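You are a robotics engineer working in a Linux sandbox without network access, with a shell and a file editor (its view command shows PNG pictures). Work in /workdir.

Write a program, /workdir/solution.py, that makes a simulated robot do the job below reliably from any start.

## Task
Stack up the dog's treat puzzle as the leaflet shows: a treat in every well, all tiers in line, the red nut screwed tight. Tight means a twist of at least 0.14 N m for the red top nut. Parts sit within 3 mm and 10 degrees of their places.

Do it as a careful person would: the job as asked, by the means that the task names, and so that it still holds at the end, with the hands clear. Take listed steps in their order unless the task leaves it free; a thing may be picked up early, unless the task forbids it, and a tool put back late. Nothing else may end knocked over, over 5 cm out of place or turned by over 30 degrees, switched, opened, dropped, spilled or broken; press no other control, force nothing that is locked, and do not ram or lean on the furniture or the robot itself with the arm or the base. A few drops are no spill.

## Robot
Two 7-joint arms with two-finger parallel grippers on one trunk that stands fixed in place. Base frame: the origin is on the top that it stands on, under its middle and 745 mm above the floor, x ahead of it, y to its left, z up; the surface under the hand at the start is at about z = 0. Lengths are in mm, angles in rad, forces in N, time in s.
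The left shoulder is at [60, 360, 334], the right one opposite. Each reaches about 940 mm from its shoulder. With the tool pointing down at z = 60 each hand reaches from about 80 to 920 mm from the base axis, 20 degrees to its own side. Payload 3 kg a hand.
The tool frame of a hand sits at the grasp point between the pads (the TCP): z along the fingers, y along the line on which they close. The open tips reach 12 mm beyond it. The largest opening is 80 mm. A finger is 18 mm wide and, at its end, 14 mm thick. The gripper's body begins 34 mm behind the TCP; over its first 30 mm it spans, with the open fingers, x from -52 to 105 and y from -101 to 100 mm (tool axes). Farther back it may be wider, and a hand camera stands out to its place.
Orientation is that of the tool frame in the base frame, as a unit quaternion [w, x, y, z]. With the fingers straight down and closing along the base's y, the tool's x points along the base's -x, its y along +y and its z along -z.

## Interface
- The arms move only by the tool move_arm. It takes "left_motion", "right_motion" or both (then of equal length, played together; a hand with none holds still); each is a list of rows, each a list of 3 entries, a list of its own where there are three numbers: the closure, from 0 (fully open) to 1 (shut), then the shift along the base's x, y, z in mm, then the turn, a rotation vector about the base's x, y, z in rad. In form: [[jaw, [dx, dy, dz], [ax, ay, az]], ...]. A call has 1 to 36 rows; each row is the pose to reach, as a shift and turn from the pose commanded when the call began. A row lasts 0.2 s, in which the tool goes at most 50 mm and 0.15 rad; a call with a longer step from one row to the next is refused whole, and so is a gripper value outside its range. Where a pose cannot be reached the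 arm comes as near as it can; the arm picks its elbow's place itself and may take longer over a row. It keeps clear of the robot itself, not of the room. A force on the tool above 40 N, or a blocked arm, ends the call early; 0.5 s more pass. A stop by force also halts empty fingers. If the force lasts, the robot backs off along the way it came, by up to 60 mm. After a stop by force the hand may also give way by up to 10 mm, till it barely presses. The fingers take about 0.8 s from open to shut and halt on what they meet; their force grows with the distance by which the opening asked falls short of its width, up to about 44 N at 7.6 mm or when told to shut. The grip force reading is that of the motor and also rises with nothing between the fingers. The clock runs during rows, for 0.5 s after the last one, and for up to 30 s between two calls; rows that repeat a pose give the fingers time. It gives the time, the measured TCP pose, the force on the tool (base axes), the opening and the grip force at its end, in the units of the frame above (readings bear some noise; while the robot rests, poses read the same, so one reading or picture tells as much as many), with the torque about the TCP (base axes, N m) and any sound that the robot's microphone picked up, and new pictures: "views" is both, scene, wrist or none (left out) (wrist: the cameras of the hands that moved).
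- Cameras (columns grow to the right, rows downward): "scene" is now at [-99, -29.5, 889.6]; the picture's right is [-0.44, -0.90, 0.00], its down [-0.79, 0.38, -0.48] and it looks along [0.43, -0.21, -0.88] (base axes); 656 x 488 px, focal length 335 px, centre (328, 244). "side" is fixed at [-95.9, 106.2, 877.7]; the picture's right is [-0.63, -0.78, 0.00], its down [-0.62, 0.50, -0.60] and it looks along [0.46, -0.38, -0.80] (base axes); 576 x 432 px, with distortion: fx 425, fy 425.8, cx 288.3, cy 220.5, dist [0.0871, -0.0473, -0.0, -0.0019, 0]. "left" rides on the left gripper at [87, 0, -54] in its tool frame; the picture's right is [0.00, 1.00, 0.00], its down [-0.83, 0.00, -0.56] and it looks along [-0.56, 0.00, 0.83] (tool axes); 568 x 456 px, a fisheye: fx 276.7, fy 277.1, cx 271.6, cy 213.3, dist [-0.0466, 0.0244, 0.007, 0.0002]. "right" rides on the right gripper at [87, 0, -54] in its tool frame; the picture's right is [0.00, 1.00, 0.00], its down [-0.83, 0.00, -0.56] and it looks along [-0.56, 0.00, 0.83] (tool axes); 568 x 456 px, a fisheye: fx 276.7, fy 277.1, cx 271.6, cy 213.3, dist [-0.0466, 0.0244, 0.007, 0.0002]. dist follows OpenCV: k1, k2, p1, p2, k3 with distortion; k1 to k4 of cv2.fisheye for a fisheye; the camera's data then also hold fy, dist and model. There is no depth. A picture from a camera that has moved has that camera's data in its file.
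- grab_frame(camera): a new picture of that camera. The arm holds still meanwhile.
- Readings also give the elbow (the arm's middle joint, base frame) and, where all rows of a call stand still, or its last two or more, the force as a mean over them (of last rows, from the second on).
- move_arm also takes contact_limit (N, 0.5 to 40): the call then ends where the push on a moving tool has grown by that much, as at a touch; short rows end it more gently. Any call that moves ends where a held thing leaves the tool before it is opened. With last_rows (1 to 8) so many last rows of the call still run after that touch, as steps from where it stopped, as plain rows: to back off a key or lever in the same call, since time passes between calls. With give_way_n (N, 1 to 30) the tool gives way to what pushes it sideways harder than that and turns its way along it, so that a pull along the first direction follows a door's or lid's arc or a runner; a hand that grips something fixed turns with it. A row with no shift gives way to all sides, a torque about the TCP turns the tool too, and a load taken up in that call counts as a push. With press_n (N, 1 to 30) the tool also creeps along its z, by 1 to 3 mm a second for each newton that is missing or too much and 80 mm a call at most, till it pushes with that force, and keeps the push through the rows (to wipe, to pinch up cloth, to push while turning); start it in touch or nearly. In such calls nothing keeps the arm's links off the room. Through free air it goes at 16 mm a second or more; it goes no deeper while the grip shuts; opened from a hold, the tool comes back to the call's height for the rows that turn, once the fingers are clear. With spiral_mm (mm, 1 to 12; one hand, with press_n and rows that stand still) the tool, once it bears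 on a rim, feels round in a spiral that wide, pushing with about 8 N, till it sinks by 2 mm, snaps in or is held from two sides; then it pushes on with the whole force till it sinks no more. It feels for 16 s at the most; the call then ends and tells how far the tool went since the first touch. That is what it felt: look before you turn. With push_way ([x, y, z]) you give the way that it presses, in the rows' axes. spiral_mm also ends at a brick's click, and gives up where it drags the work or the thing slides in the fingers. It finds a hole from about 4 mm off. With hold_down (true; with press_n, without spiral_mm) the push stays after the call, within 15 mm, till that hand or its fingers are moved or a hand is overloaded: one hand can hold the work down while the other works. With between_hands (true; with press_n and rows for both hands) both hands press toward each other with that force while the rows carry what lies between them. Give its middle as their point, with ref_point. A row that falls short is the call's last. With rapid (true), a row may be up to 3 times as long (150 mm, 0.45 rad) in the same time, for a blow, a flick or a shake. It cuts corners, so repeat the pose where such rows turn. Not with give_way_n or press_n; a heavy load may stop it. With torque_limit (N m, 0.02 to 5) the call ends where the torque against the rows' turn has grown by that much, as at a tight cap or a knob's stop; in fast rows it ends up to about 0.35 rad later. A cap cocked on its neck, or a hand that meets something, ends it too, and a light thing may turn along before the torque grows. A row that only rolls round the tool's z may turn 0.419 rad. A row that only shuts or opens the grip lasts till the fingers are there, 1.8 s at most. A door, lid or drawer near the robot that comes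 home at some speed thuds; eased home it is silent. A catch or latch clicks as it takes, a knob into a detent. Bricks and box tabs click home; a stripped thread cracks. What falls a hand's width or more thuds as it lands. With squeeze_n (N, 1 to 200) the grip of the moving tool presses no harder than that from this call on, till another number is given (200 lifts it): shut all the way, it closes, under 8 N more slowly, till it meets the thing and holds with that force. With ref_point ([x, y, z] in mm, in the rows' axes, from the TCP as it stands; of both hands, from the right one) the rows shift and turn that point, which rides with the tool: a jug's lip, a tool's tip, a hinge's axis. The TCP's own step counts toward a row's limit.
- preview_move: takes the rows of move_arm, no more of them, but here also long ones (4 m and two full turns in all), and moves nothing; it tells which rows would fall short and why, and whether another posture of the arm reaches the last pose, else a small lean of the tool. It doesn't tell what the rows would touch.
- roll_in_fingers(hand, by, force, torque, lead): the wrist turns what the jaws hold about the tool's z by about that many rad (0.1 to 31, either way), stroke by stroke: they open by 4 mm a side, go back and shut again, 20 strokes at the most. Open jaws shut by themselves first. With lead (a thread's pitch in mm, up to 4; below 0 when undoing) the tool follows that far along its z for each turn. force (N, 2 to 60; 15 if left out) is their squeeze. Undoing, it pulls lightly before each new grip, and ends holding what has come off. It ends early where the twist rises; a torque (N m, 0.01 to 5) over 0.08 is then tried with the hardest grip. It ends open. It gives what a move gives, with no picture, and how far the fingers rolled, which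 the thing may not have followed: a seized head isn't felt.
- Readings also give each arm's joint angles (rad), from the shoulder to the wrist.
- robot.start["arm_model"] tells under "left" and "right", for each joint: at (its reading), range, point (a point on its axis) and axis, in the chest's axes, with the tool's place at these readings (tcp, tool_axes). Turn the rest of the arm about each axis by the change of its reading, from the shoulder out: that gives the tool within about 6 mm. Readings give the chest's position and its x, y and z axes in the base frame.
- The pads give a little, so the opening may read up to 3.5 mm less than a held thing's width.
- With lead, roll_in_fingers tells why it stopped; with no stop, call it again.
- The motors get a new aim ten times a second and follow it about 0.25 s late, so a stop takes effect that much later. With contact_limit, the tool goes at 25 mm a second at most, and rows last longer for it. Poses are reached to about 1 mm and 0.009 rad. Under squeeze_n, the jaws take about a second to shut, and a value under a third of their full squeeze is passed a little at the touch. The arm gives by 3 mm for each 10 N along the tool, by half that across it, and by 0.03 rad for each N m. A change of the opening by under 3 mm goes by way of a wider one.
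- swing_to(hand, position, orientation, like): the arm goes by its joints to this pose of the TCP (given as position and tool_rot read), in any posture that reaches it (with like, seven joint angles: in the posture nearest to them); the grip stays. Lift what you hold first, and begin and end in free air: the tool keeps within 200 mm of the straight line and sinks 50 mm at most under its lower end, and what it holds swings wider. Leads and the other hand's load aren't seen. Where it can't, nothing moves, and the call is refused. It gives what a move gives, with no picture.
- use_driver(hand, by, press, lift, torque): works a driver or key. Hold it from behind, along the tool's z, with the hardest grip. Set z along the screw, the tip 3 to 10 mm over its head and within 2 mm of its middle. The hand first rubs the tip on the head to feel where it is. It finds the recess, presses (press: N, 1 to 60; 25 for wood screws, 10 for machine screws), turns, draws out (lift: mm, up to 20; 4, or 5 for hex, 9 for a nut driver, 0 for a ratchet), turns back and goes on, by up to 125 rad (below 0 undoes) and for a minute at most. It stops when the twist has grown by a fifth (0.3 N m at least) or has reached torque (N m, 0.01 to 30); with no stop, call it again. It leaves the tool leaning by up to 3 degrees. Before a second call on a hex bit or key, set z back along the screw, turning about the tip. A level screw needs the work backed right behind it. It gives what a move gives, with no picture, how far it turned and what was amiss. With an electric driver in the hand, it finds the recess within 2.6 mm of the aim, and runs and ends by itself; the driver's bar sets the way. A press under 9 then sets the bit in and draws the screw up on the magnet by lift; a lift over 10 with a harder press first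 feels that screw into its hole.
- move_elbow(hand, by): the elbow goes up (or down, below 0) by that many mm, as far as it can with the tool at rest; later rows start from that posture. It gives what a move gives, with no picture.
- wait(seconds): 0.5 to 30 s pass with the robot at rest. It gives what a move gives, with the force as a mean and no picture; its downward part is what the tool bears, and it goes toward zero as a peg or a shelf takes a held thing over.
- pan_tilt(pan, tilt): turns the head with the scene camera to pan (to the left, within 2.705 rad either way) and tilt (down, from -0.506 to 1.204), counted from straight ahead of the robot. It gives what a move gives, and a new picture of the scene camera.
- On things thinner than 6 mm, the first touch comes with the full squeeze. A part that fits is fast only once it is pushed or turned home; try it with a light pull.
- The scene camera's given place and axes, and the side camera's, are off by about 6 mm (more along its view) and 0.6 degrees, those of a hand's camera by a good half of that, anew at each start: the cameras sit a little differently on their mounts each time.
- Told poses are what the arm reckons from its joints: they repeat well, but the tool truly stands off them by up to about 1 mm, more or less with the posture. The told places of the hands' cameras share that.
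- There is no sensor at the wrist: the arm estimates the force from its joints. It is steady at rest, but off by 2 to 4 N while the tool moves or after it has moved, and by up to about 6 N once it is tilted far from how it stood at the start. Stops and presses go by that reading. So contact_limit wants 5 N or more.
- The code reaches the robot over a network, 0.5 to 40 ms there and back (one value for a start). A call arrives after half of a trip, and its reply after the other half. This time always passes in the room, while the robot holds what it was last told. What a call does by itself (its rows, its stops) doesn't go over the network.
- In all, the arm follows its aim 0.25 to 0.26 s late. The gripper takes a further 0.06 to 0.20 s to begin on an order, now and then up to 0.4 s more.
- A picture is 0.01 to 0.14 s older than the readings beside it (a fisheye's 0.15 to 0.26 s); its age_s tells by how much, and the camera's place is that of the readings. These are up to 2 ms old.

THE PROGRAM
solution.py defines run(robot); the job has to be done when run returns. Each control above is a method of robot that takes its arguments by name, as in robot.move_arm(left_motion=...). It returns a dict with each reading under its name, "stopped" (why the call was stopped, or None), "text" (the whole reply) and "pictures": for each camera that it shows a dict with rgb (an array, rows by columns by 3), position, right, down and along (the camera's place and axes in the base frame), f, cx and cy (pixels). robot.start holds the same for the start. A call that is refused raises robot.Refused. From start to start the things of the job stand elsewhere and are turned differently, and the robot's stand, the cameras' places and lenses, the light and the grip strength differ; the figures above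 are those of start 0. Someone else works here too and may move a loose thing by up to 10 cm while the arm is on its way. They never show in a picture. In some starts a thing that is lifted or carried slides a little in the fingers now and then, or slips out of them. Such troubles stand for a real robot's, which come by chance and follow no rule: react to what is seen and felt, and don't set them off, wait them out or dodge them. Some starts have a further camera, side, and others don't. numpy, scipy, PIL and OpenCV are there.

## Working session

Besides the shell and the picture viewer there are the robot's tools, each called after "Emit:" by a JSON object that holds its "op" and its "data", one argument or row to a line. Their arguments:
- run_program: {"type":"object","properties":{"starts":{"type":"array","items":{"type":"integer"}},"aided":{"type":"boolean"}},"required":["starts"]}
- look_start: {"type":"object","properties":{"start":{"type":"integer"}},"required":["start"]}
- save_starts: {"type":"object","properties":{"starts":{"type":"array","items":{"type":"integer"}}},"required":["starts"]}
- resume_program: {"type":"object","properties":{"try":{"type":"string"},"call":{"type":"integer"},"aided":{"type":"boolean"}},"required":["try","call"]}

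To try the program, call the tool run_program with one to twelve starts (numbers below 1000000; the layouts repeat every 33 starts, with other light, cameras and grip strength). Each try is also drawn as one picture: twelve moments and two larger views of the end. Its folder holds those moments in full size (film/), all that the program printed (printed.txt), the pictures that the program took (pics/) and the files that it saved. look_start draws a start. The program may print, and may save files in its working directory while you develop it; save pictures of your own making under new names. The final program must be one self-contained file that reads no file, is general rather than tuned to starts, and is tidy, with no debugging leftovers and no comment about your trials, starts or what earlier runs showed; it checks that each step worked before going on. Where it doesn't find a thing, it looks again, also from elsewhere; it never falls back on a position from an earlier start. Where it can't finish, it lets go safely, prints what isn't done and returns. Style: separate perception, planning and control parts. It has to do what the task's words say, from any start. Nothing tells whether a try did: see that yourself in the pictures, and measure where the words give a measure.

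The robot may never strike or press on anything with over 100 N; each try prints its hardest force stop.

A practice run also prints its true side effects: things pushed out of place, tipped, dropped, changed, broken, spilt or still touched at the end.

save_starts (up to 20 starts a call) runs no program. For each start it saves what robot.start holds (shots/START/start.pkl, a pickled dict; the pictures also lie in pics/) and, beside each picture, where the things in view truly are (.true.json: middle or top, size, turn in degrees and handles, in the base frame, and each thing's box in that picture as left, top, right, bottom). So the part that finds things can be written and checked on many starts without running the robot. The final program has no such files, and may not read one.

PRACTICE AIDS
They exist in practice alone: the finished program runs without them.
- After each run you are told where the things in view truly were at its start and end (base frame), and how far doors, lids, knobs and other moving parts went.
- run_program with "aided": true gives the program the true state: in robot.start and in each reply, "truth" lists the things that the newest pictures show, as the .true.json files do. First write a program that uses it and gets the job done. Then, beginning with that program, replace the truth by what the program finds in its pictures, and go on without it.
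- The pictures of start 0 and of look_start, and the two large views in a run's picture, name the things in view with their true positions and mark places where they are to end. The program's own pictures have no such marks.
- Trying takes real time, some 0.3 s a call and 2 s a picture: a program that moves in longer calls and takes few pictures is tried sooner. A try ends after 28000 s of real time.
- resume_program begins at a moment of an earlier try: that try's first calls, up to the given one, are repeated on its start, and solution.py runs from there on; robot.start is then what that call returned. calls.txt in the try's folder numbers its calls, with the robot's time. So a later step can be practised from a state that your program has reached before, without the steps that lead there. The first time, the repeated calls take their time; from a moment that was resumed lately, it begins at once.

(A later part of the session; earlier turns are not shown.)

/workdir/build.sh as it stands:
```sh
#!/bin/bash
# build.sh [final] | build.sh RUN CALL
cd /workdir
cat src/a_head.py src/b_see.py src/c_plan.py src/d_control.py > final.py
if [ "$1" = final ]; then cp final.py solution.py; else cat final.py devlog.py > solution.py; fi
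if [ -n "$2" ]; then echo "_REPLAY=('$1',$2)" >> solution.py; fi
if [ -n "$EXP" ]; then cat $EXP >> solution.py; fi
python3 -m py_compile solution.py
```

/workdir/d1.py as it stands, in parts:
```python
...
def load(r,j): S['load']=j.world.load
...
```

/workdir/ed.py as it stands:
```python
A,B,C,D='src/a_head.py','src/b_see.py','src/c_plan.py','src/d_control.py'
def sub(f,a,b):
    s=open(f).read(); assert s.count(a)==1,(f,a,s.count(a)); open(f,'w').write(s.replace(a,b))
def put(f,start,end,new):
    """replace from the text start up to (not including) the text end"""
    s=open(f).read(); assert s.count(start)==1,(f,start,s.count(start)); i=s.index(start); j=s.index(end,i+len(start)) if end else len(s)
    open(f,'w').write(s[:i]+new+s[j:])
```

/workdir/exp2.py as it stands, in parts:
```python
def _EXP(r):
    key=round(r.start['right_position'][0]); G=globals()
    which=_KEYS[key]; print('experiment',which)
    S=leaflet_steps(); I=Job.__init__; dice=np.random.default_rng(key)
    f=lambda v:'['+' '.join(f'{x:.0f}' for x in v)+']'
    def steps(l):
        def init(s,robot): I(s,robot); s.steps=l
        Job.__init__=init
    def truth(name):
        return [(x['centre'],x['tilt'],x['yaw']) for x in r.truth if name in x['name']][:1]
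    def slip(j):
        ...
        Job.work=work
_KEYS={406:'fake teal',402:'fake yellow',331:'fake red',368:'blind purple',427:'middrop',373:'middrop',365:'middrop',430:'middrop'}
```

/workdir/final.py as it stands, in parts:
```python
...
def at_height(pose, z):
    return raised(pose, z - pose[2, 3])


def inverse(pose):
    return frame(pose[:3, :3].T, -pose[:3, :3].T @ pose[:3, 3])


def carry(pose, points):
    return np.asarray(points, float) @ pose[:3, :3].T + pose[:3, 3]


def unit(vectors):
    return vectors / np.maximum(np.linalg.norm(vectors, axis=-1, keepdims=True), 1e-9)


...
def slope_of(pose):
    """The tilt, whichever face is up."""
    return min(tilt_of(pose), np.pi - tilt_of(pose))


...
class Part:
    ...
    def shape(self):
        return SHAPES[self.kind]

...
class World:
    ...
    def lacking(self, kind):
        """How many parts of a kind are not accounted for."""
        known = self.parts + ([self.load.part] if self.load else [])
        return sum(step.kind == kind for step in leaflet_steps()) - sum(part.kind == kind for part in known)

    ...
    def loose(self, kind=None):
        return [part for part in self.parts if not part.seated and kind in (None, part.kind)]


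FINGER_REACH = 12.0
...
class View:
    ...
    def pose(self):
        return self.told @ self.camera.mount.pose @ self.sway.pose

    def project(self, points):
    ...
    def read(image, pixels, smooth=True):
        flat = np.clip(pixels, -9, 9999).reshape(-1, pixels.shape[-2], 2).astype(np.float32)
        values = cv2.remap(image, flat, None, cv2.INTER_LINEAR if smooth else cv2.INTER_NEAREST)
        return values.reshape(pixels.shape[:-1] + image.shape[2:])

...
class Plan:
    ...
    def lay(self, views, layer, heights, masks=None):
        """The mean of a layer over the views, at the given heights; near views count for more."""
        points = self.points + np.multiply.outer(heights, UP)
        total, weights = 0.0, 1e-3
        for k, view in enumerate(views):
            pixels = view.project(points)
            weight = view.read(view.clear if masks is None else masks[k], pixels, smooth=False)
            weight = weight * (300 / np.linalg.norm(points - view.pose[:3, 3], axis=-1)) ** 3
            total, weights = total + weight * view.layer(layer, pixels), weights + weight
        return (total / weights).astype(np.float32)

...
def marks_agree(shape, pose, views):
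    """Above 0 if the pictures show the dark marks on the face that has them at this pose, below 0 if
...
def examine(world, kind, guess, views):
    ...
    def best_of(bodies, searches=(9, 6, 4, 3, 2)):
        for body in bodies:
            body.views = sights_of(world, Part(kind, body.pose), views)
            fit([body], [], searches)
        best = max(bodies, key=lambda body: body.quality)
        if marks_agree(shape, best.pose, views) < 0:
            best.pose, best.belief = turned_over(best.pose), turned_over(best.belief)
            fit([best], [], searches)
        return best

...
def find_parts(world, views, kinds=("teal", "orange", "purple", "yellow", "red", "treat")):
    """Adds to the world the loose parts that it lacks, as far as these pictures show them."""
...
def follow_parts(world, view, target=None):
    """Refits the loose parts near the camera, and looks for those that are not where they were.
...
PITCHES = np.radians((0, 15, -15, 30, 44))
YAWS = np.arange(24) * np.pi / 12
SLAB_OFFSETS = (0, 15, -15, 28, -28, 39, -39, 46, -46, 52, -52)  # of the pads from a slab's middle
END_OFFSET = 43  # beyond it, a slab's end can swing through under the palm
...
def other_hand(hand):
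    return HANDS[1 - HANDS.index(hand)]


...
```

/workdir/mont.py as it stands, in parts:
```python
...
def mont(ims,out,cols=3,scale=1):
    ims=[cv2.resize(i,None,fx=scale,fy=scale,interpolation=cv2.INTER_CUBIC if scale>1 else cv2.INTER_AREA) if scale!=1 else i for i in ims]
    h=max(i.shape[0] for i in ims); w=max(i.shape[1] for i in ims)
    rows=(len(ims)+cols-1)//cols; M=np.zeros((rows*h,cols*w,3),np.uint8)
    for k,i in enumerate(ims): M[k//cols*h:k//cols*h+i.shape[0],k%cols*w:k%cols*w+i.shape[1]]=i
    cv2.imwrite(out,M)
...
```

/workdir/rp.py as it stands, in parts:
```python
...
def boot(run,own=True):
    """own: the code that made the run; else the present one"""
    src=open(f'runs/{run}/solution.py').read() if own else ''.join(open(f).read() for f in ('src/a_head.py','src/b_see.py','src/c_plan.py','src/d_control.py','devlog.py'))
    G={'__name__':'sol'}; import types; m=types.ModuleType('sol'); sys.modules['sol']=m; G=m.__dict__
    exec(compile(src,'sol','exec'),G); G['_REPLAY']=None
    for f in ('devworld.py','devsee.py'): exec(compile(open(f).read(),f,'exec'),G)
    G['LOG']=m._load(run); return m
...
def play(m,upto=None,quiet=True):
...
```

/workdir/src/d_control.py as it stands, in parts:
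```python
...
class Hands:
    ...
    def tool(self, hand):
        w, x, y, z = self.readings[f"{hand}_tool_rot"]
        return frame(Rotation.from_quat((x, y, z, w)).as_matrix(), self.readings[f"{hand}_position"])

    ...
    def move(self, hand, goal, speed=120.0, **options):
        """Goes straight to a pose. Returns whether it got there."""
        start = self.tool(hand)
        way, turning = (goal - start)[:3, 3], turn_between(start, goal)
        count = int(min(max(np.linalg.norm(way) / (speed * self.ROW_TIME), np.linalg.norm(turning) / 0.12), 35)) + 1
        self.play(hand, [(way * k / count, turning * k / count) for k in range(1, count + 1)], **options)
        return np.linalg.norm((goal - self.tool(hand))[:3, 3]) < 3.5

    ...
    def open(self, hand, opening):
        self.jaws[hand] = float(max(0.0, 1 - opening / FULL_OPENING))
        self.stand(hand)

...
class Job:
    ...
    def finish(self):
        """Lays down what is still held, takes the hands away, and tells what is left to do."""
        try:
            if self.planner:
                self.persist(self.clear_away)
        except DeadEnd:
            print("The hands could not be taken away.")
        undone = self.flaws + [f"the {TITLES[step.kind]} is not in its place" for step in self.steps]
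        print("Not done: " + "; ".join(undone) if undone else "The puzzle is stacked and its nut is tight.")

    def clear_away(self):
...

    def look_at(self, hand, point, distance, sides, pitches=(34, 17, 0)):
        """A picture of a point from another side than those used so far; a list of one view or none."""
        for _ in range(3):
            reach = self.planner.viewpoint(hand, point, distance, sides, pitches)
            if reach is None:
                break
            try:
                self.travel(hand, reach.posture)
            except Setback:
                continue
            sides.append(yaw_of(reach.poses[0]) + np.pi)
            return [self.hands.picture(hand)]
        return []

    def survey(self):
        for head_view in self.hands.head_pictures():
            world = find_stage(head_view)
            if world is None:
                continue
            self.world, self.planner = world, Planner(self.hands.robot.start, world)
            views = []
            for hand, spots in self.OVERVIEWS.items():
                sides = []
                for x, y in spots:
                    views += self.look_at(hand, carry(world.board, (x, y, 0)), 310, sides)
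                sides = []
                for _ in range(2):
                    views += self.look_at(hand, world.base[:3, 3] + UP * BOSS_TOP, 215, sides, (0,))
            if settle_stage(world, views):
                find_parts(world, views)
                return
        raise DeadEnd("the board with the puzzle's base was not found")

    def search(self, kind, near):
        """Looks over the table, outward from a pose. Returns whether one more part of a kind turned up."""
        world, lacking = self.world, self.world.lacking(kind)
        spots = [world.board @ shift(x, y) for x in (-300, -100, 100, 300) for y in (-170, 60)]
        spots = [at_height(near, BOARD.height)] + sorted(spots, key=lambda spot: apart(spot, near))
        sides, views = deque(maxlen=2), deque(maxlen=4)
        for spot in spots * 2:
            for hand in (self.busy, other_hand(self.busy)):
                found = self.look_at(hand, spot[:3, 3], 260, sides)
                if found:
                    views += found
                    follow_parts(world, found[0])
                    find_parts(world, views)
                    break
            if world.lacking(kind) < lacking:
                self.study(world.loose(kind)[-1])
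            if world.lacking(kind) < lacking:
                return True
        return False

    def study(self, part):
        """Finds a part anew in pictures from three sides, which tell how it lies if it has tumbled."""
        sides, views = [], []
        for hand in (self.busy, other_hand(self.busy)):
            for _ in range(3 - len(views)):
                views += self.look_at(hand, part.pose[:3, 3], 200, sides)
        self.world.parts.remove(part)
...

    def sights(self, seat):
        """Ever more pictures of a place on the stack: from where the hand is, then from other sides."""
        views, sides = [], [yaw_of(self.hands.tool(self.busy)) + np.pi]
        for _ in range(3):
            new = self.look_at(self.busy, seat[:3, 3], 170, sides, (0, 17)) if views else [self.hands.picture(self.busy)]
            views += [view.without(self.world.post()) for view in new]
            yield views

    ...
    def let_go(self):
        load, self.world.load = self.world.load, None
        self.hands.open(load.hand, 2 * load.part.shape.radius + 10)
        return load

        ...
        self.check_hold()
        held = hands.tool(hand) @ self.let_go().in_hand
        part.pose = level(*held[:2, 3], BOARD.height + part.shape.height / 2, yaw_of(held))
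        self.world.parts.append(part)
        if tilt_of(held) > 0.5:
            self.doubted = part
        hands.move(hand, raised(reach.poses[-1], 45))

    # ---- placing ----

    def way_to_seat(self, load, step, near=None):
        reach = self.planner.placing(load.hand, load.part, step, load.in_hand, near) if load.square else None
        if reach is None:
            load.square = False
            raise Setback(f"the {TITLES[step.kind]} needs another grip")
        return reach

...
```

Emit:
{"op": "run_program", "data": {
  "starts": [0,2,4,7],
  "aided": true
}}

```text
start 0: the program ran to its end; ended at 214 s after 130 calls; force stops 0; side effects: none; picture: runs/025_start0/film.png
truly, at the start (base frame, mm): teal puzzle tier middle [665.0, -424.0, 19.0], turned -49.0 degrees; orange puzzle tier middle [318.0, -71.0, 21.0], turned -135.0 degrees; purple puzzle tier middle [255.0, -7.0, 21.0], turned -135.0 degrees; yellow puzzle cover middle [544.0, -247.0, 17.0], turned 130.0 degrees; round dog treat middle [109.0, -230.0, 8.0], turned 94.0 degrees; round dog treat middle [204.0, -180.0, 18.0], turned -38.0 degrees; round dog treat middle [329.0, -431.0, 8.0], turned -3.0 degrees; round dog treat middle [549.0, -537.0, 8.0], turned -50.0 degrees; round dog treat middle [98.0, -61.0, 8.0], turned -103.0 degrees; round dog treat middle [520.0, -353.0, 18.0], turned -95.0 degrees; round dog treat middle [203.0, 71.0, 8.0], turned -164.0 degrees; round dog treat middle [386.0, -509.0, 8.0], turned 159.0 degrees; red top nut middle [417.0, -137.0, 21.0], turned -88.0 degrees; puzzle leaflet middle [639.0, -68.0, 133.0], turned -45.0 degrees; puzzle base middle [357.0, -265.0, 74.0], turned -45.0 degrees; white toy board middle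 [400.0, -223.0, 5.0], turned -45.0 degrees
truly, at the end (base frame, mm): teal puzzle tier middle [358.0, -265.0, 55.0], turned 136.0 degrees; orange puzzle tier middle [318.0, -71.0, 21.0], turned -135.0 degrees; purple puzzle tier middle [255.0, -7.0, 21.0], turned -135.0 degrees; yellow puzzle cover middle [544.0, -247.0, 17.0], turned 130.0 degrees; round dog treat middle [109.0, -230.0, 8.0], turned 94.0 degrees; round dog treat middle [204.0, -180.0, 18.0], turned -38.0 degrees; round dog treat middle [329.0, -431.0, 8.0], turned -3.0 degrees; round dog treat middle [549.0, -537.0, 8.0], turned -50.0 degrees; round dog treat middle [98.0, -61.0, 8.0], turned -103.0 degrees; round dog treat middle [520.0, -353.0, 18.0], turned -95.0 degrees; round dog treat middle [203.0, 71.0, 8.0], turned -164.0 degrees; round dog treat middle [386.0, -509.0, 8.0], turned 159.0 degrees; red top nut middle [417.0, -137.0, 21.0], turned -88.0 degrees
experiment fake teal
45-65 laid teal (was 174)
   truly inverted at 74
74 studied teal [('[522 -440 21]', 180)] true [([522.0, -441.0, 21.0], 180, 180.0)]
84-102 laid teal (was 180)
111 studied teal [('[524 -440 21]', 0)] true [([525.0, -441.0, 21.0], 0, -180.0)]
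The puzzle is stacked and its nut is tight.
S13 r r 1.0.
MB 262 real 467 s; cpu 34 calls 131

start 2: the program ran to its end; ended at 323 s after 207 calls; force stops 0; side effects: none; picture: runs/025_start2/film.png
truly, at the start (base frame, mm): teal puzzle tier middle [615.0, -368.0, 21.0], turned -135.0 degrees; orange puzzle tier middle [318.0, -71.0, 21.0], turned -135.0 degrees; purple puzzle tier middle [255.0, -7.0, 21.0], turned -135.0 degrees; yellow puzzle cover middle [653.0, -453.0, 12.0], turned -142.0 degrees; round dog treat middle [91.0, -192.0, 8.0], turned 25.0 degrees; round dog treat middle [421.0, -528.0, 8.0], turned -167.0 degrees; round dog treat middle [172.0, 42.0, 8.0], turned 40.0 degrees; round dog treat middle [374.0, -459.0, 8.0], turned 139.0 degrees; round dog treat middle [271.0, -351.0, 8.0], turned -44.0 degrees; round dog treat middle [421.0, -133.0, 18.0], turned -146.0 degrees; round dog treat middle [216.0, 57.0, 12.0], turned -129.0 degrees; round dog treat middle [554.0, -293.0, 18.0], turned 115.0 degrees; red top nut middle [200.0, -274.0, 11.0], turned -112.0 degrees; puzzle leaflet middle [629.0, -64.0, 133.0], turned -45.0 degrees; white toy board middle [400.0, -223.0, 5.0], turned -45.0 degrees; puzzle base middle [357.0, -265.0, 74.0], turned -45.0 degrees
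truly, at the end (base frame, mm): teal puzzle tier middle [615.0, -368.0, 21.0], turned -135.0 degrees; orange puzzle tier middle [318.0, -71.0, 21.0], turned -135.0 degrees; purple puzzle tier middle [255.0, -7.0, 21.0], turned -135.0 degrees; yellow puzzle cover middle [357.0, -265.0, 51.0], turned 135.0 degrees; round dog treat middle [91.0, -192.0, 8.0], turned 25.0 degrees; round dog treat middle [421.0, -528.0, 8.0], turned -167.0 degrees; round dog treat middle [172.0, 42.0, 8.0], turned 40.0 degrees; round dog treat middle [374.0, -459.0, 8.0], turned 139.0 degrees; round dog treat middle [271.0, -351.0, 8.0], turned -44.0 degrees; round dog treat middle [421.0, -133.0, 18.0], turned -146.0 degrees; round dog treat middle [216.0, 57.0, 12.0], turned -129.0 degrees; round dog treat middle [554.0, -293.0, 18.0], turned 115.0 degrees; red top nut middle [200.0, -274.0, 11.0], turned -112.0 degrees
experiment fake yellow
44-63 laid yellow (was 170)
   truly inverted at 72
72 studied yellow [('[482 -451 17]', 180)] true [([482.0, -451.0, 17.0], 180, 113.0)]
   !85 refused swing_to it found no way there; nothing moved
   !86 refused swing_to it found no way there; nothing moved
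   !88 refused swing_to it found no way there; nothing moved
   !90 refused swing_to it found no way there; nothing moved
Trying again: the right arm finds no way to its goal
91-108 laid yellow (was 180)
117 studied yellow [('[478 -398 17]', 0)] true [([478.0, -397.0, 17.0], 0, -120.0)]
Trying again: the yellow cover is not between the fingers
144 studied yellow [('[418 -203 23]', 14)] true [([417.0, -203.0, 23.0], 13, -45.0)]
   !153 move_arm stopped in row 4 (right hand): the held thing left the tool; the commanded pose is now the measured one
Trying again: the yellow cover is not between the fingers
168 studied yellow [('[422 -205 23]', 14)] true [([421.0, -205.0, 23.0], 13, -47.0)]
178-188 laid yellow (was 12)
The puzzle is stacked and its nut is tight.
S13 r r r 0.0.
MB 267 real 656 s; cpu 48 calls 208

start 4: the program ran to its end; ended at 592 s after 218 calls; force stops 0; side effects: none; picture: runs/025_start4/film.png
truly, at the start (base frame, mm): teal puzzle tier middle [654.0, -460.0, 16.0], turned 27.0 degrees; orange puzzle tier middle [325.0, 11.0, 21.0], turned -37.0 degrees; purple puzzle tier middle [204.0, -55.0, 21.0], turned -141.0 degrees; yellow puzzle cover middle [552.0, -304.0, 17.0], turned -135.0 degrees; round dog treat middle [263.0, -354.0, 8.0], turned 90.0 degrees; round dog treat middle [166.0, -274.0, 8.0], turned 178.0 degrees; round dog treat middle [206.0, 80.0, 8.0], turned -4.0 degrees; round dog treat middle [378.0, -462.0, 8.0], turned -117.0 degrees; round dog treat middle [419.0, -186.0, 18.0], turned 114.0 degrees; round dog treat middle [537.0, -510.0, 18.0], turned -16.0 degrees; round dog treat middle [71.0, -170.0, 8.0], turned -38.0 degrees; round dog treat middle [500.0, -182.0, 18.0], turned -111.0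 degrees; red top nut middle [386.0, -109.0, 21.0], turned 0.0 degrees; puzzle leaflet middle [629.0, -64.0, 133.0], turned -45.0 degrees; puzzle base middle [357.0, -265.0, 74.0], turned -45.0 degrees; white toy board middle [400.0, -223.0, 5.0], turned -45.0 degrees
truly, at the end (base frame, mm): teal puzzle tier middle [654.0, -460.0, 16.0], turned 27.0 degrees; orange puzzle tier middle [325.0, 11.0, 21.0], turned -37.0 degrees; purple puzzle tier middle [204.0, -55.0, 21.0], turned -141.0 degrees; yellow puzzle cover middle [552.0, -304.0, 17.0], turned -135.0 degrees; round dog treat middle [263.0, -354.0, 8.0], turned 90.0 degrees; round dog treat middle [166.0, -274.0, 8.0], turned 178.0 degrees; round dog treat middle [206.0, 80.0, 8.0], turned -4.0 degrees; round dog treat middle [378.0, -462.0, 8.0], turned -117.0 degrees; round dog treat middle [419.0, -186.0, 18.0], turned 114.0 degrees; round dog treat middle [537.0, -510.0, 18.0], turned -16.0 degrees; round dog treat middle [71.0, -170.0, 8.0], turned -38.0 degrees; round dog treat middle [500.0, -182.0, 18.0], turned -111.0 degrees; red top nut middle [357.0, -265.0, 136.0], turned 103.0 degrees
experiment fake red
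44-55 laid red (was 180)
64 studied red [('[325 -104 27]', 90)] true [([327.0, -104.0, 28.0], 90, -89.0)]
78 studied red [('[325 -104 27]', 90)] true [([327.0, -104.0, 28.0], 90, -89.0)]
88-99 laid red (was 90)
   truly inverted at 103
113 studied red [('[327 -104 21]', 180)] true [([328.0, -103.0, 21.0], 180, -73.0)]
123-132 laid red (was 180)
143 studied red [('[394 -122 27]', 90)] true [([395.0, -121.0, 28.0], 90, 60.0)]
159 studied red [('[394 -122 27]', 90)] true [([395.0, -121.0, 28.0], 90, 60.0)]
169-181 laid red (was 91)
The puzzle is stacked and its nut is tight.
S13 r p r p r p r 0.0.
MB 253 real 1291 s; cpu 106 calls 219

start 7: the program ran to its end; ended at 329 s after 199 calls; force stops 0; side effects: none; picture: runs/025_start7/film.png
truly, at the start (base frame, mm): teal puzzle tier middle [670.0, -362.0, 21.0], turned 152.0 degrees; orange puzzle tier middle [318.0, -71.0, 21.0], turned -135.0 degrees; purple puzzle tier middle [172.0, -4.0, 19.0], turned 48.0 degrees; yellow puzzle cover middle [552.0, -304.0, 17.0], turned -135.0 degrees; round dog treat middle [294.0, 64.0, 18.0], turned -138.0 degrees; round dog treat middle [364.0, -141.0, 18.0], turned -67.0 degrees; round dog treat middle [382.0, -85.0, 18.0], turned -53.0 degrees; round dog treat middle [581.0, -385.0, 18.0], turned 38.0 degrees; round dog treat middle [215.0, -345.0, 8.0], turned 159.0 degrees; round dog treat middle [298.0, -327.0, 18.0], turned -133.0 degrees; round dog treat middle [129.0, -151.0, 18.0], turned -125.0 degrees; round dog treat middle [435.0, -518.0, 8.0], turned 101.0 degrees; red top nut middle [480.0, -190.0, 21.0], turned -68.0 degrees; puzzle leaflet middle [647.0, -79.0, 133.0], turned -43.0 degrees; white toy board middle [400.0,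 -223.0, 5.0], turned -45.0 degrees; puzzle base middle [357.0, -265.0, 74.0], turned -45.0 degrees
truly, at the end (base frame, mm): teal puzzle tier middle [670.0, -362.0, 21.0], turned 152.0 degrees; orange puzzle tier middle [318.0, -71.0, 21.0], turned -135.0 degrees; purple puzzle tier middle [357.0, -265.0, 55.0], turned -45.0 degrees; yellow puzzle cover middle [552.0, -304.0, 17.0], turned -135.0 degrees; round dog treat middle [294.0, 64.0, 18.0], turned -138.0 degrees; round dog treat middle [364.0, -141.0, 18.0], turned -67.0 degrees; round dog treat middle [382.0, -85.0, 18.0], turned -53.0 degrees; round dog treat middle [581.0, -385.0, 18.0], turned 38.0 degrees; round dog treat middle [215.0, -345.0, 8.0], turned 159.0 degrees; round dog treat middle [298.0, -327.0, 18.0], turned -133.0 degrees; round dog treat middle [129.0, -151.0, 18.0], turned -125.0 degrees; round dog treat middle [435.0, -518.0, 8.0], turned 101.0 degrees; red top nut middle [480.0, -190.0, 21.0], turned -68.0 degrees
experiment blind purple
   !48 refused swing_to it found no way there; nothing moved
   !50 refused swing_to it found no way there; nothing moved
   !51 refused swing_to it found no way there; nothing moved
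   !53 refused swing_to it found no way there; nothing moved
Trying again: the left arm finds no way to its goal
   !57 refused swing_to it found no way there; nothing moved
54-75 laid purple (was 162)
   truly inverted at 84
84 studied purple [('[210 -44 21]', 0)] true [([209.0, -44.0, 21.0], 180, 60.0)]
119-130 laid purple (was 0)
139 studied purple [('[208 -44 21]', 180)] true [([207.0, -45.0, 21.0], 180, 61.0)]
150-170 laid purple (was 180)
179 studied purple [('[213 -40 21]', 0)] true [([212.0, -40.0, 21.0], 0, -120.0)]
The puzzle is stacked and its nut is tight.
S13 r MEND r 0.0.
MB 270 real 721 s; cpu 71 calls 200
```

```bash
cd /workdir && ls runs | tail -5 && for s in 2 4 7; do echo "== $s"; cat runs/025_start$s/trace.txt; done; cat why.py; cat sl.py
```

```text
024_start9
025_start0
025_start2
025_start4
025_start7
== 2
32 t63 survey 13 parts; mounts [-0.1 1.7 1.2] [0.3 -0.0 2.2]
43 t104 take yellow r [653.7 -453.6 13.7] tilt 170  RELAY
81 t152 take yellow r [482.6 -451.5 17.7] tilt 180  RELAY
126 t207 take yellow r [479.0 -397.9 17.4] tilt 0  
177 t278 take yellow r [422.2 -205.1 23.6] tilt 12  RELAY
197 t306 take yellow r [477.8 -456.6 17.5] tilt 0  
206 t320   check yellow True 1v [0.6 0.3 1.3 0.2] true off [-0.0 0.0 0.0] tilt 0 yaw 0
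== 4
32 t54 survey 13 parts; mounts [-0.5 2.6 -0.2] [1.3 -3.2 -4.6]
43 t102 take red l [385.8 -112.2 21.1] tilt 180  RELAY
68 t147 take red l [325.4 -104.7 28.4] tilt 88 REPLAN RELAY
87 t189 take red l [322.4 -103.6 28.2] tilt 90  RELAY
103 t206 take red l [326.1 -103.4 21.4] tilt 180 REPLAN 
122 t252 take red l [328.6 -103.3 21.8] tilt 180  RELAY
147 t286 take red l [394.7 -122.9 28.1] tilt 91 REPLAN RELAY
168 t324 take red l [394.0 -121.0 27.4] tilt 91  RELAY
191 t351 take red l [316.3 -106.8 21.8] tilt 0  
217 t588   check red True 1v [-0.4 0.3 2.4 -0.2] true off [-0.0 0.0 0.8] tilt 0
== 7
32 t60 survey 13 parts; mounts [-2.6 4.6 -2.4] [2.6 1.1 -5.7]
44 t107 take purple l [172.8 -2.6 20.8] tilt 162  RELAY
93 t166 take purple l [210.2 -43.1 21.8] tilt 0  
118 t208   check purple False 3v [-0.1 0.2 -0.8 0.3] true off [-0.0 0.0 107.0] tilt 180 yaw 0
149 t250 take purple l [207.8 -44.5 21.8] tilt 180  RELAY
188 t306 take purple l [211.7 -39.4 21.8] tilt 0  
197 t324   check purple True 1v [-0.6 -0.2 1.1 -0.2] true off [-0.0 0.0 0.0] tilt 0 yaw 0
from rp import *
import sys
m=boot(sys.argv[1],own=True); P=print
f=lambda v,k=0:'['+' '.join(f'{x:.{k}f}' for x in v)+']'
R=m.Planner.route
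def route(s,hand,a,b,boxes,idle=None,refused=()):
    r=R(s,hand,a,b,boxes,idle,refused)
    if r is None:
        arm=s.arms[hand]; P(len(m.R.log),'NOROUTE',hand,len(refused))
        for q in (a,b):
            T,links=arm.chain(q); o,w=(s.obstacles(hand,idle=idle,swinging=k) for k in (0,1))
            P('    ',f(T[:3,3]),f(T[:3,2],1),f(q,1),'room',f([o.room(T,boxes),w.room(T,boxes)]),'links',f([o.room_for_links(links),w.room_for_links(links)]))
    return r
m.Planner.route=route
A=m.Planner.adjust
def adjust(s,pick,before):
    r=A(s,pick,before)
    if not r: P(len(m.R.log),'adjust no',pick.part.kind,f((pick.part.pose-before)[:3,3],1),f(m.turn_between(before,pick.part.pose),2),'reach',pick.reach is not None)
    return r
m.Planner.adjust=adjust
M=m.Hands.move
def move(s,hand,goal,*a,**k):
    r=M(s,hand,goal,*a,**k); o=m.R.log[-1][2]
    t=[l for l in o['text'].split('\n') if 'out of reach' in l]
    if t: P(len(m.R.log)-1,'short',hand,f(goal[:3,3]),f(goal[:3,2],1),f(s.posture(hand),1),t[0].split('can:')[1][:110],'' if r else 'FAILED')
    return r
m.Hands.move=move
play(m)
import pickle,numpy as np,sys
L=pickle.load(open(f'runs/{sys.argv[1]}/log.pkl','rb')); h='left'
for i in range(int(sys.argv[2]),min(len(L),int(sys.argv[3]))):
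    n,k,o=L[i]
    if n=='wait' and k['seconds']<1: continue
    if n=='grab_frame': print(i,'pic',k['camera']); continue
    h=k.get('hand') or k.get('camera') or ([x.split('_')[0] for x in k if 'motion' in x]+[h])[0]
    print(i,n[:5],h[0],*[f'{a}={b}' for a,b in k.items() if 'motion' not in a and a not in('hand','orientation','position','like','camera')], *(o if isinstance(o,tuple) else (f"t{o['clock']}",o[h+'_position'],o[h+'_opening'],o[h+'_gripper_force'],o[h+'_wrist_force'],(o['stopped'] or '')[:70],o.get('sound') or '',*[l[:150] for l in (o.get('text') or '').split('\n') if 'out of reach' in l])))
```

View /workdir/runs/025_start0/film.png

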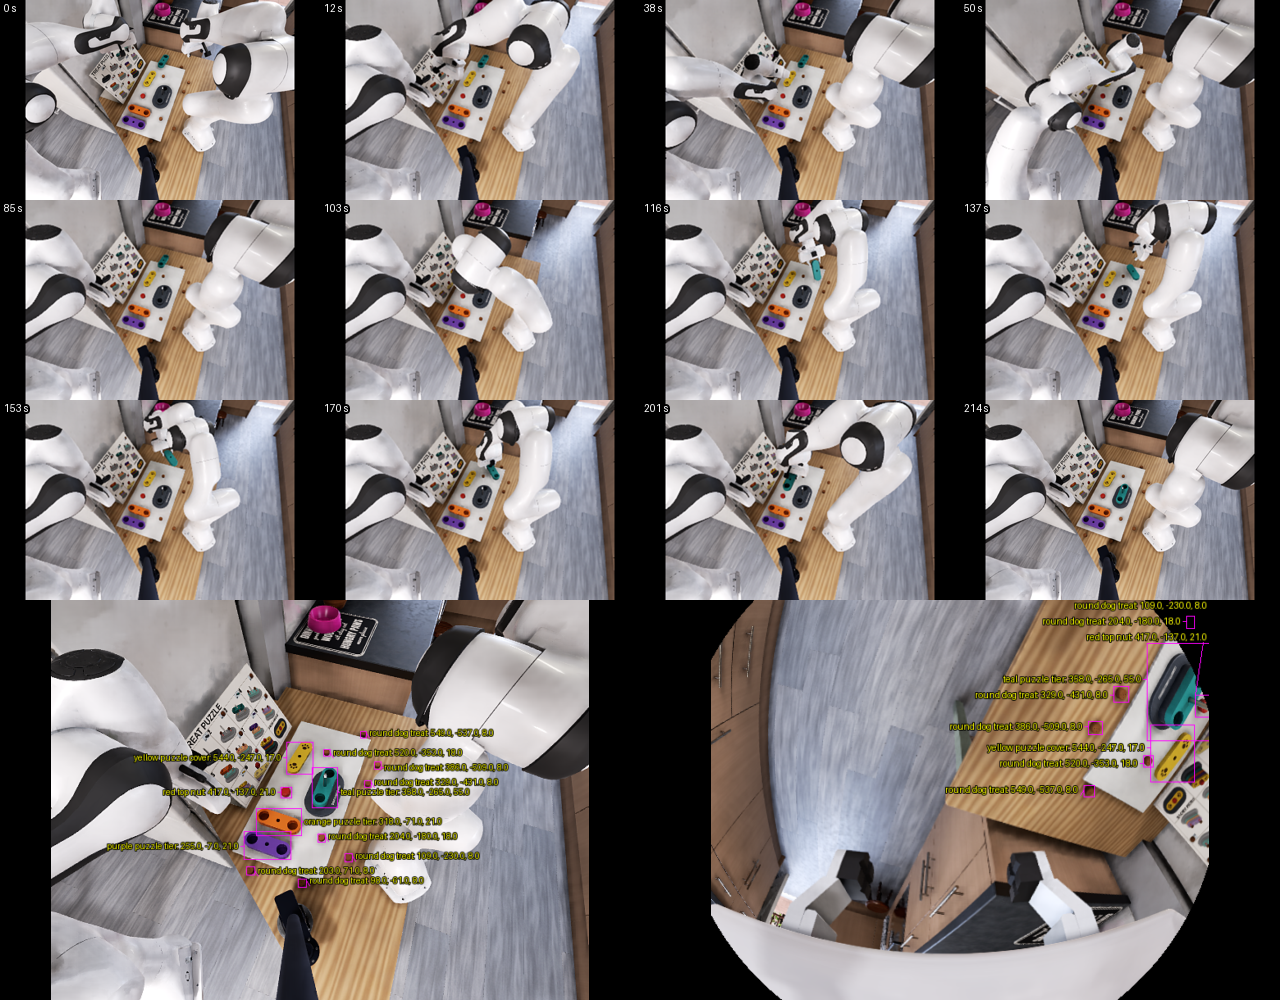

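```bash
cd /workdir && export OMP_NUM_THREADS=1; (python3 why.py 025_start4 > p0.txt 2>&1 & python3 why.py 025_start2 > p1.txt 2>&1; wait); cat p0.txt p1.txt; python3 sl.py 025_start2 81 156
```

```text
68 adjust no red [0.0 -0.6 1.1] [-0.06 -0.01 -3.14] reach True
103 adjust no red [5.1 0.0 0.2] [-3.14 0.01 -0.00] reach True
147 adjust no red [0.4 -0.6 0.8] [-0.02 0.01 3.13] reach True
81 move_ r t152.4 [528.6, -559.0, 88.4] 53.6 27.2 [-1.0, 2.4, -1.6]  
83 pic right
84 move_ r t155.3 [529.8, -558.7, 129.6] 53.6 26.8 [-1.3, 1.5, 0.3]  
85 swing r refused it found no way there; nothing moved
86 swing r refused it found no way there; nothing moved
87 move_ r t156.4 [479.5, -509.3, 128.8] 53.6 26.1 [0.1, 0.7, -0.6]  
88 swing r refused it found no way there; nothing moved
89 move_ r t157.6 [480.1, -509.3, 209.4] 53.6 27.0 [-0.8, 2.6, -1.0]  
90 swing r refused it found no way there; nothing moved
92 pic right
93 swing r t166.3 [462.1, -425.6, 168.1] 53.6 27.9 [0.7, 0.2, -0.6]  
95 pic right
96 move_ r t168.3 [462.3, -424.7, 150.3] 53.6 27.0 [-0.5, 0.5, 1.0]  
97 move_ r contact_limit=6 t169.3 [461.7, -426.1, 138.1] 53.6 27.2 [0.1, 1.3, 1.5]  
98 move_ r squeeze_n=8.0 t170.4 [471.2, -409.2, 131.8] 53.9 8.7 [-0.8, -0.6, 0.8]  
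99 move_ r squeeze_n=8.0 t171.6 [480.2, -394.3, 122.1] 53.8 8.5 [-1.6, 0.0, 2.3]  
100 move_ r squeeze_n=8.0 t172.7 [487.4, -381.5, 111.1] 53.8 8.7 [0.0, -0.5, 3.3]  
101 move_ r squeeze_n=8.0 t173.9 [494.1, -370.3, 96.7] 53.8 8.9 [-0.2, -0.6, 1.6]  
102 move_ r squeeze_n=8.0 t175.0 [499.9, -359.7, 81.3] 53.9 9.0 [1.1, -1.5, 3.0]  
103 move_ r squeeze_n=8.0 t176.2 [503.6, -352.6, 64.6] 53.9 9.0 [2.5, -0.5, 1.3]  
104 move_ r squeeze_n=8.0 t177.3 [507.2, -348.0, 45.9] 53.9 9.0 [1.7, -0.2, 1.5]  
105 move_ r squeeze_n=8.0 t178.4 [508.3, -345.7, 28.3] 53.9 8.5 [-0.2, 0.5, 2.7]  
106 move_ r t179.4 [508.3, -345.7, 28.3] 63.9 0.1 [-0.5, 0.4, 3.1]  
107 move_ r t180.3 [508.1, -345.1, 71.5] 63.9 0.0 [-0.1, 0.6, -1.5]  
108 swing r t186.0 [564.3, -323.0, 124.2] 63.9 0.0 [0.5, 0.2, 0.0]  
110 pic right
111 swing r t189.1 [511.6, -282.7, 123.9] 63.9 0.0 [2.4, 0.3, 1.4]  
113 pic right
114 swing r t193.3 [522.3, -365.7, 123.9] 63.9 0.1 [-0.8, 1.1, -0.6]  
116 pic right
117 swing r t197.3 [452.8, -442.9, 108.4] 63.9 0.1 [0.7, 1.9, 0.8]  
118 move_ r t198.3 [452.9, -442.9, 108.4] 69.9 0.0 [0.7, 1.8, 0.6]  
120 pic right
121 move_ r t200.8 [460.2, -429.2, 49.2] 69.9 0.0 [1.0, 2.7, 2.1]  
123 pic right
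124 move_ r contact_limit=9.0 t203.6 [464.2, -424.5, 26.4] 69.9 0.0 [0.6, 0.9, 2.0]  
125 move_ r squeeze_n=200 t205.3 [464.0, -424.6, 26.4] 53.6 27.1 [0.6, 0.9, 1.4]  
126 move_ r t206.6 [453.2, -442.8, 108.2] 53.6 27.0 [0.9, 1.6, -0.2]  
127 swing r t208.8 [439.2, -226.4, 177.6] 53.7 0.1 [0.8, 0.2, 0.4]  
129 pic right
130 wait r seconds=1.5 t211.9 [439.0, -226.5, 176.8] 0.0 20.9 [0.0, 0.8, 0.5]  
131 move_ r t213.1 [439.0, -226.5, 176.8] 30.0 0.0 [0.0, 0.8, 0.5]  
132 swing r t215.0 [453.8, -184.2, 177.2] 30.0 0.2 [-0.5, 2.4, 0.2]  
134 pic right
135 swing r t217.6 [455.0, -182.3, 124.3] 30.0 0.1 [0.7, 0.0, 2.2]  
137 pic right
138 swing r t220.5 [397.5, -166.5, 123.7] 30.0 0.0 [2.8, 0.5, 2.9]  
140 pic right
141 swing r t224.4 [448.7, -232.6, 124.3] 30.0 0.0 [-1.6, 0.5, 1.1]  
143 pic right
144 swing r t234.5 [452.6, -222.5, 121.4] 30.0 0.1 [1.4, 0.1, 1.5]  
145 move_ r t235.6 [452.6, -222.5, 121.4] 70.0 0.2 [1.4, 0.1, 1.7]  
147 pic right
148 move_ r t238.1 [446.4, -230.4, 59.9] 70.0 0.1 [1.1, 1.2, 2.6]  
150 pic right
151 move_ r contact_limit=9.0 t240.9 [446.3, -230.9, 36.8] 70.0 0.1 [0.6, 1.7, 2.8]  
152 move_ r squeeze_n=200 t242.7 [445.9, -230.9, 36.5] 53.8 27.0 [0.6, 1.2, 3.0]  
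153 move_ r t244.6 [450.4, -226.6, 121.8] 0.0 21.0 [2.3, -0.2, 0.0] stopped in row 4 (right hand): the held thing left the tool; the comma 
154 wait r seconds=1.5 t246.7 [450.4, -226.5, 121.7] 0.0 21.3 [2.3, -0.4, 0.2]  
155 move_ r t247.6 [450.4, -226.5, 121.7] 30.0 0.1 [2.4, -0.3, 0.2]  
```

```bash
cd /workdir && cat > z4.py <<'EOF'
from rp import *
import cv2
m=boot('025_start4',own=True); P=print; X=m.examine; ims=[]
import types
M0=m.marks_agree
def ex(w,k,g,V):
    b=X(w,k,g,V)
    if k=='red' and m.slope_of(b.pose)>1 and len(m.R.log)>130:
        P(len(m.R.log),len(V),f'q {b.quality:.2f}',b.pose[:3,2]*10,[round(float(M0(m.NUT,b.pose,[v])),2) for v in V],[round(float(m.unit(m.carry(m.inverse(b.pose),v.pose[:3,3]))[2]),2) for v in V])
        if len(m.R.log) in (143,147,146,144) or len(ims)<8:
            for v in V:
                u=v.project(b.pose[None,:3,3])[0].astype(int); ims.append(cv2.resize(np.pad(v.rgb,((50,50),(50,50),(0,0)))[u[1]:u[1]+100,u[0]:u[0]+100,::-1],None,fx=2.4,fy=2.4))
    return b
m.examine=ex; play(m,170); mont(ims[:8],'v/a.png',4,1)
EOF
OMP_NUM_THREADS=1 python3 z4.py
```

```text
143 3 q 0.82 [ 8.7 -4.8  0. ] [0.0, 0.0, 0.0] [0.26, -0.02, -0.02]
143 2 q 0.42 [ 5.8  8.2 -0. ] [0.0, 0.11] [-0.28, -0.3]
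147 4 q 0.77 [-8.7  4.9 -0.1] [0.75, 0.0, 0.0, 0.0] [-0.75, -0.27, 0.0, -0.0]
159 4 q 0.78 [-8.7  4.9 -0. ] [0.74, 0.0, 0.0, 0.0] [-0.74, -0.01, -0.01, -0.27]
159 4 q 0.32 [ 6.  8. -0.] [0.0, 0.0, 0.0, 0.0] [-0.27, -0.29, -0.19, -0.29]
163 4 q 0.80 [-8.7  4.9 -0.1] [0.83, 0.0, 0.0, 0.0] [0.83, -0.02, -0.02, -0.28]
166 4 q 0.71 [-8.7  4.9 -0.1] [0.94, 0.0, 0.0, 0.0] [0.94, -0.02, -0.02, -0.28]
-- end of log
```

View /workdir/v/a.png

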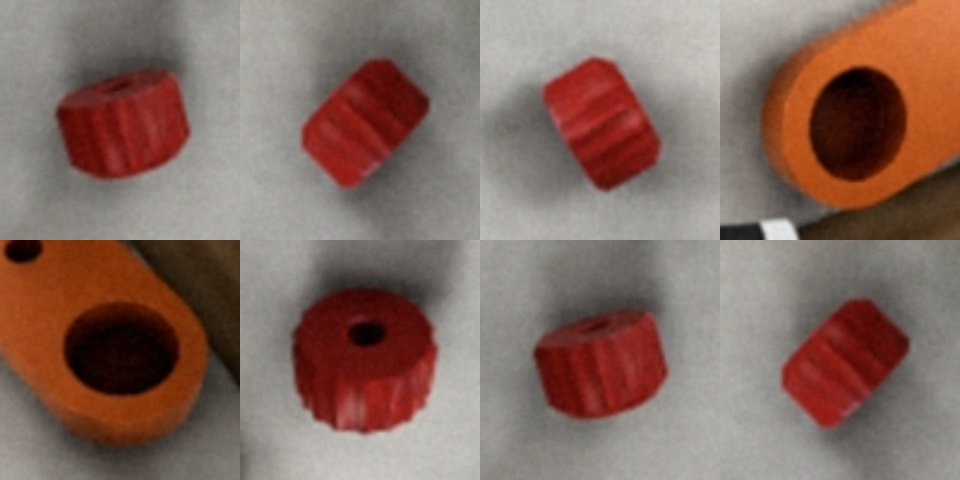

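```bash
cd /workdir && cat > e.py <<'EOF'
from ed import *
sub(B,'        if marks_agree(shape, best.pose, views) < 0:','        if (marks_agree(shape, best.pose, views) or best.pose[:3, 2] @ guess[:3, 2]) < 0:')
sub(B,'        total, weights = 0.0, 1e-3\n','        total, weights = np.zeros(points.shape[:2]), 1e-3\n')
put(D,'''        for spot in spots * 2:
''','''    def sights(self, seat):''','''        for spot in spots * 2:
            for view in self.look_with_either(spot[:3, 3], 260, sides):
                views.append(view)
                follow_parts(world, view)
                find_parts(world, views)
            if world.lacking(kind) < lacking:
                self.study(world.loose(kind)[-1])
            if world.lacking(kind) < lacking:
                return True
        return False

    def study(self, part):
        """Finds a part anew in pictures from three sides, which tell how it lies if it has tumbled."""
        sides, views = [], part.views[:1]
        for pitches in (STEEP_VIEWS, SLANT_VIEWS, SLANT_VIEWS):
            views += self.look_with_either(part.pose[:3, 3], 200, sides, pitches)
        self.world.parts.remove(part)
        find_parts(self.world, views)

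''')
sub(D,'def look_at(self, hand, point, distance, sides, pitches=(34, 17, 0)):','def look_at(self, hand, point, distance, sides, pitches=STEEP_VIEWS):')
sub(D,'''    def survey(self):''','''    def look_with_either(self, *how):
        return self.look_at(self.busy, *how) or self.look_at(other_hand(self.busy), *how)

    def survey(self):''')
sub(D,'215, sides, (0,))','215, sides, SLANT_VIEWS)')
sub(C,'''YAWS = np.arange(24) * np.pi / 12
''','''STEEP_VIEWS, SLANT_VIEWS = (34, 17, 0), (0,)  # the hand's pitch in degrees; at 34 its camera looks straight down
YAWS = np.arange(24) * np.pi / 12
''')
sub(D,'''        except DeadEnd:
            print("The hands could not be taken away.")
''','''        except DeadEnd:
            print("The hands could not be taken away.")
            if self.world.load:
                self.set_down_here()
''')
sub(D,'''    # ---- placing ----''','''    def set_down_here(self):
        """The last resort: lowers the load onto whatever is under it."""
        hand = self.world.load.hand
        top = self.hands.tool(hand)
        self.hands.move(hand, at_height(top, FINGER_REACH + 2), contact_limit=6)
        self.let_go()
        self.hands.move(hand, top)

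    # ---- placing ----''')
s=open('exp2.py').read()
s=s.replace("which=_KEYS[key]; print('experiment',which)","which=_KEYS.get(key,'full'); print('experiment',which)")
s=s[:s.index('_KEYS={406')]+"_KEYS={427:'middrop',373:'middrop',365:'middrop',430:'middrop'}\n"
open('exp2.py','w').write(s)
EOF
python3 e.py; EXP=exp2.py ./build.sh; rm -rf src_026; cp -r src src_026
```

```text
(no output)
```

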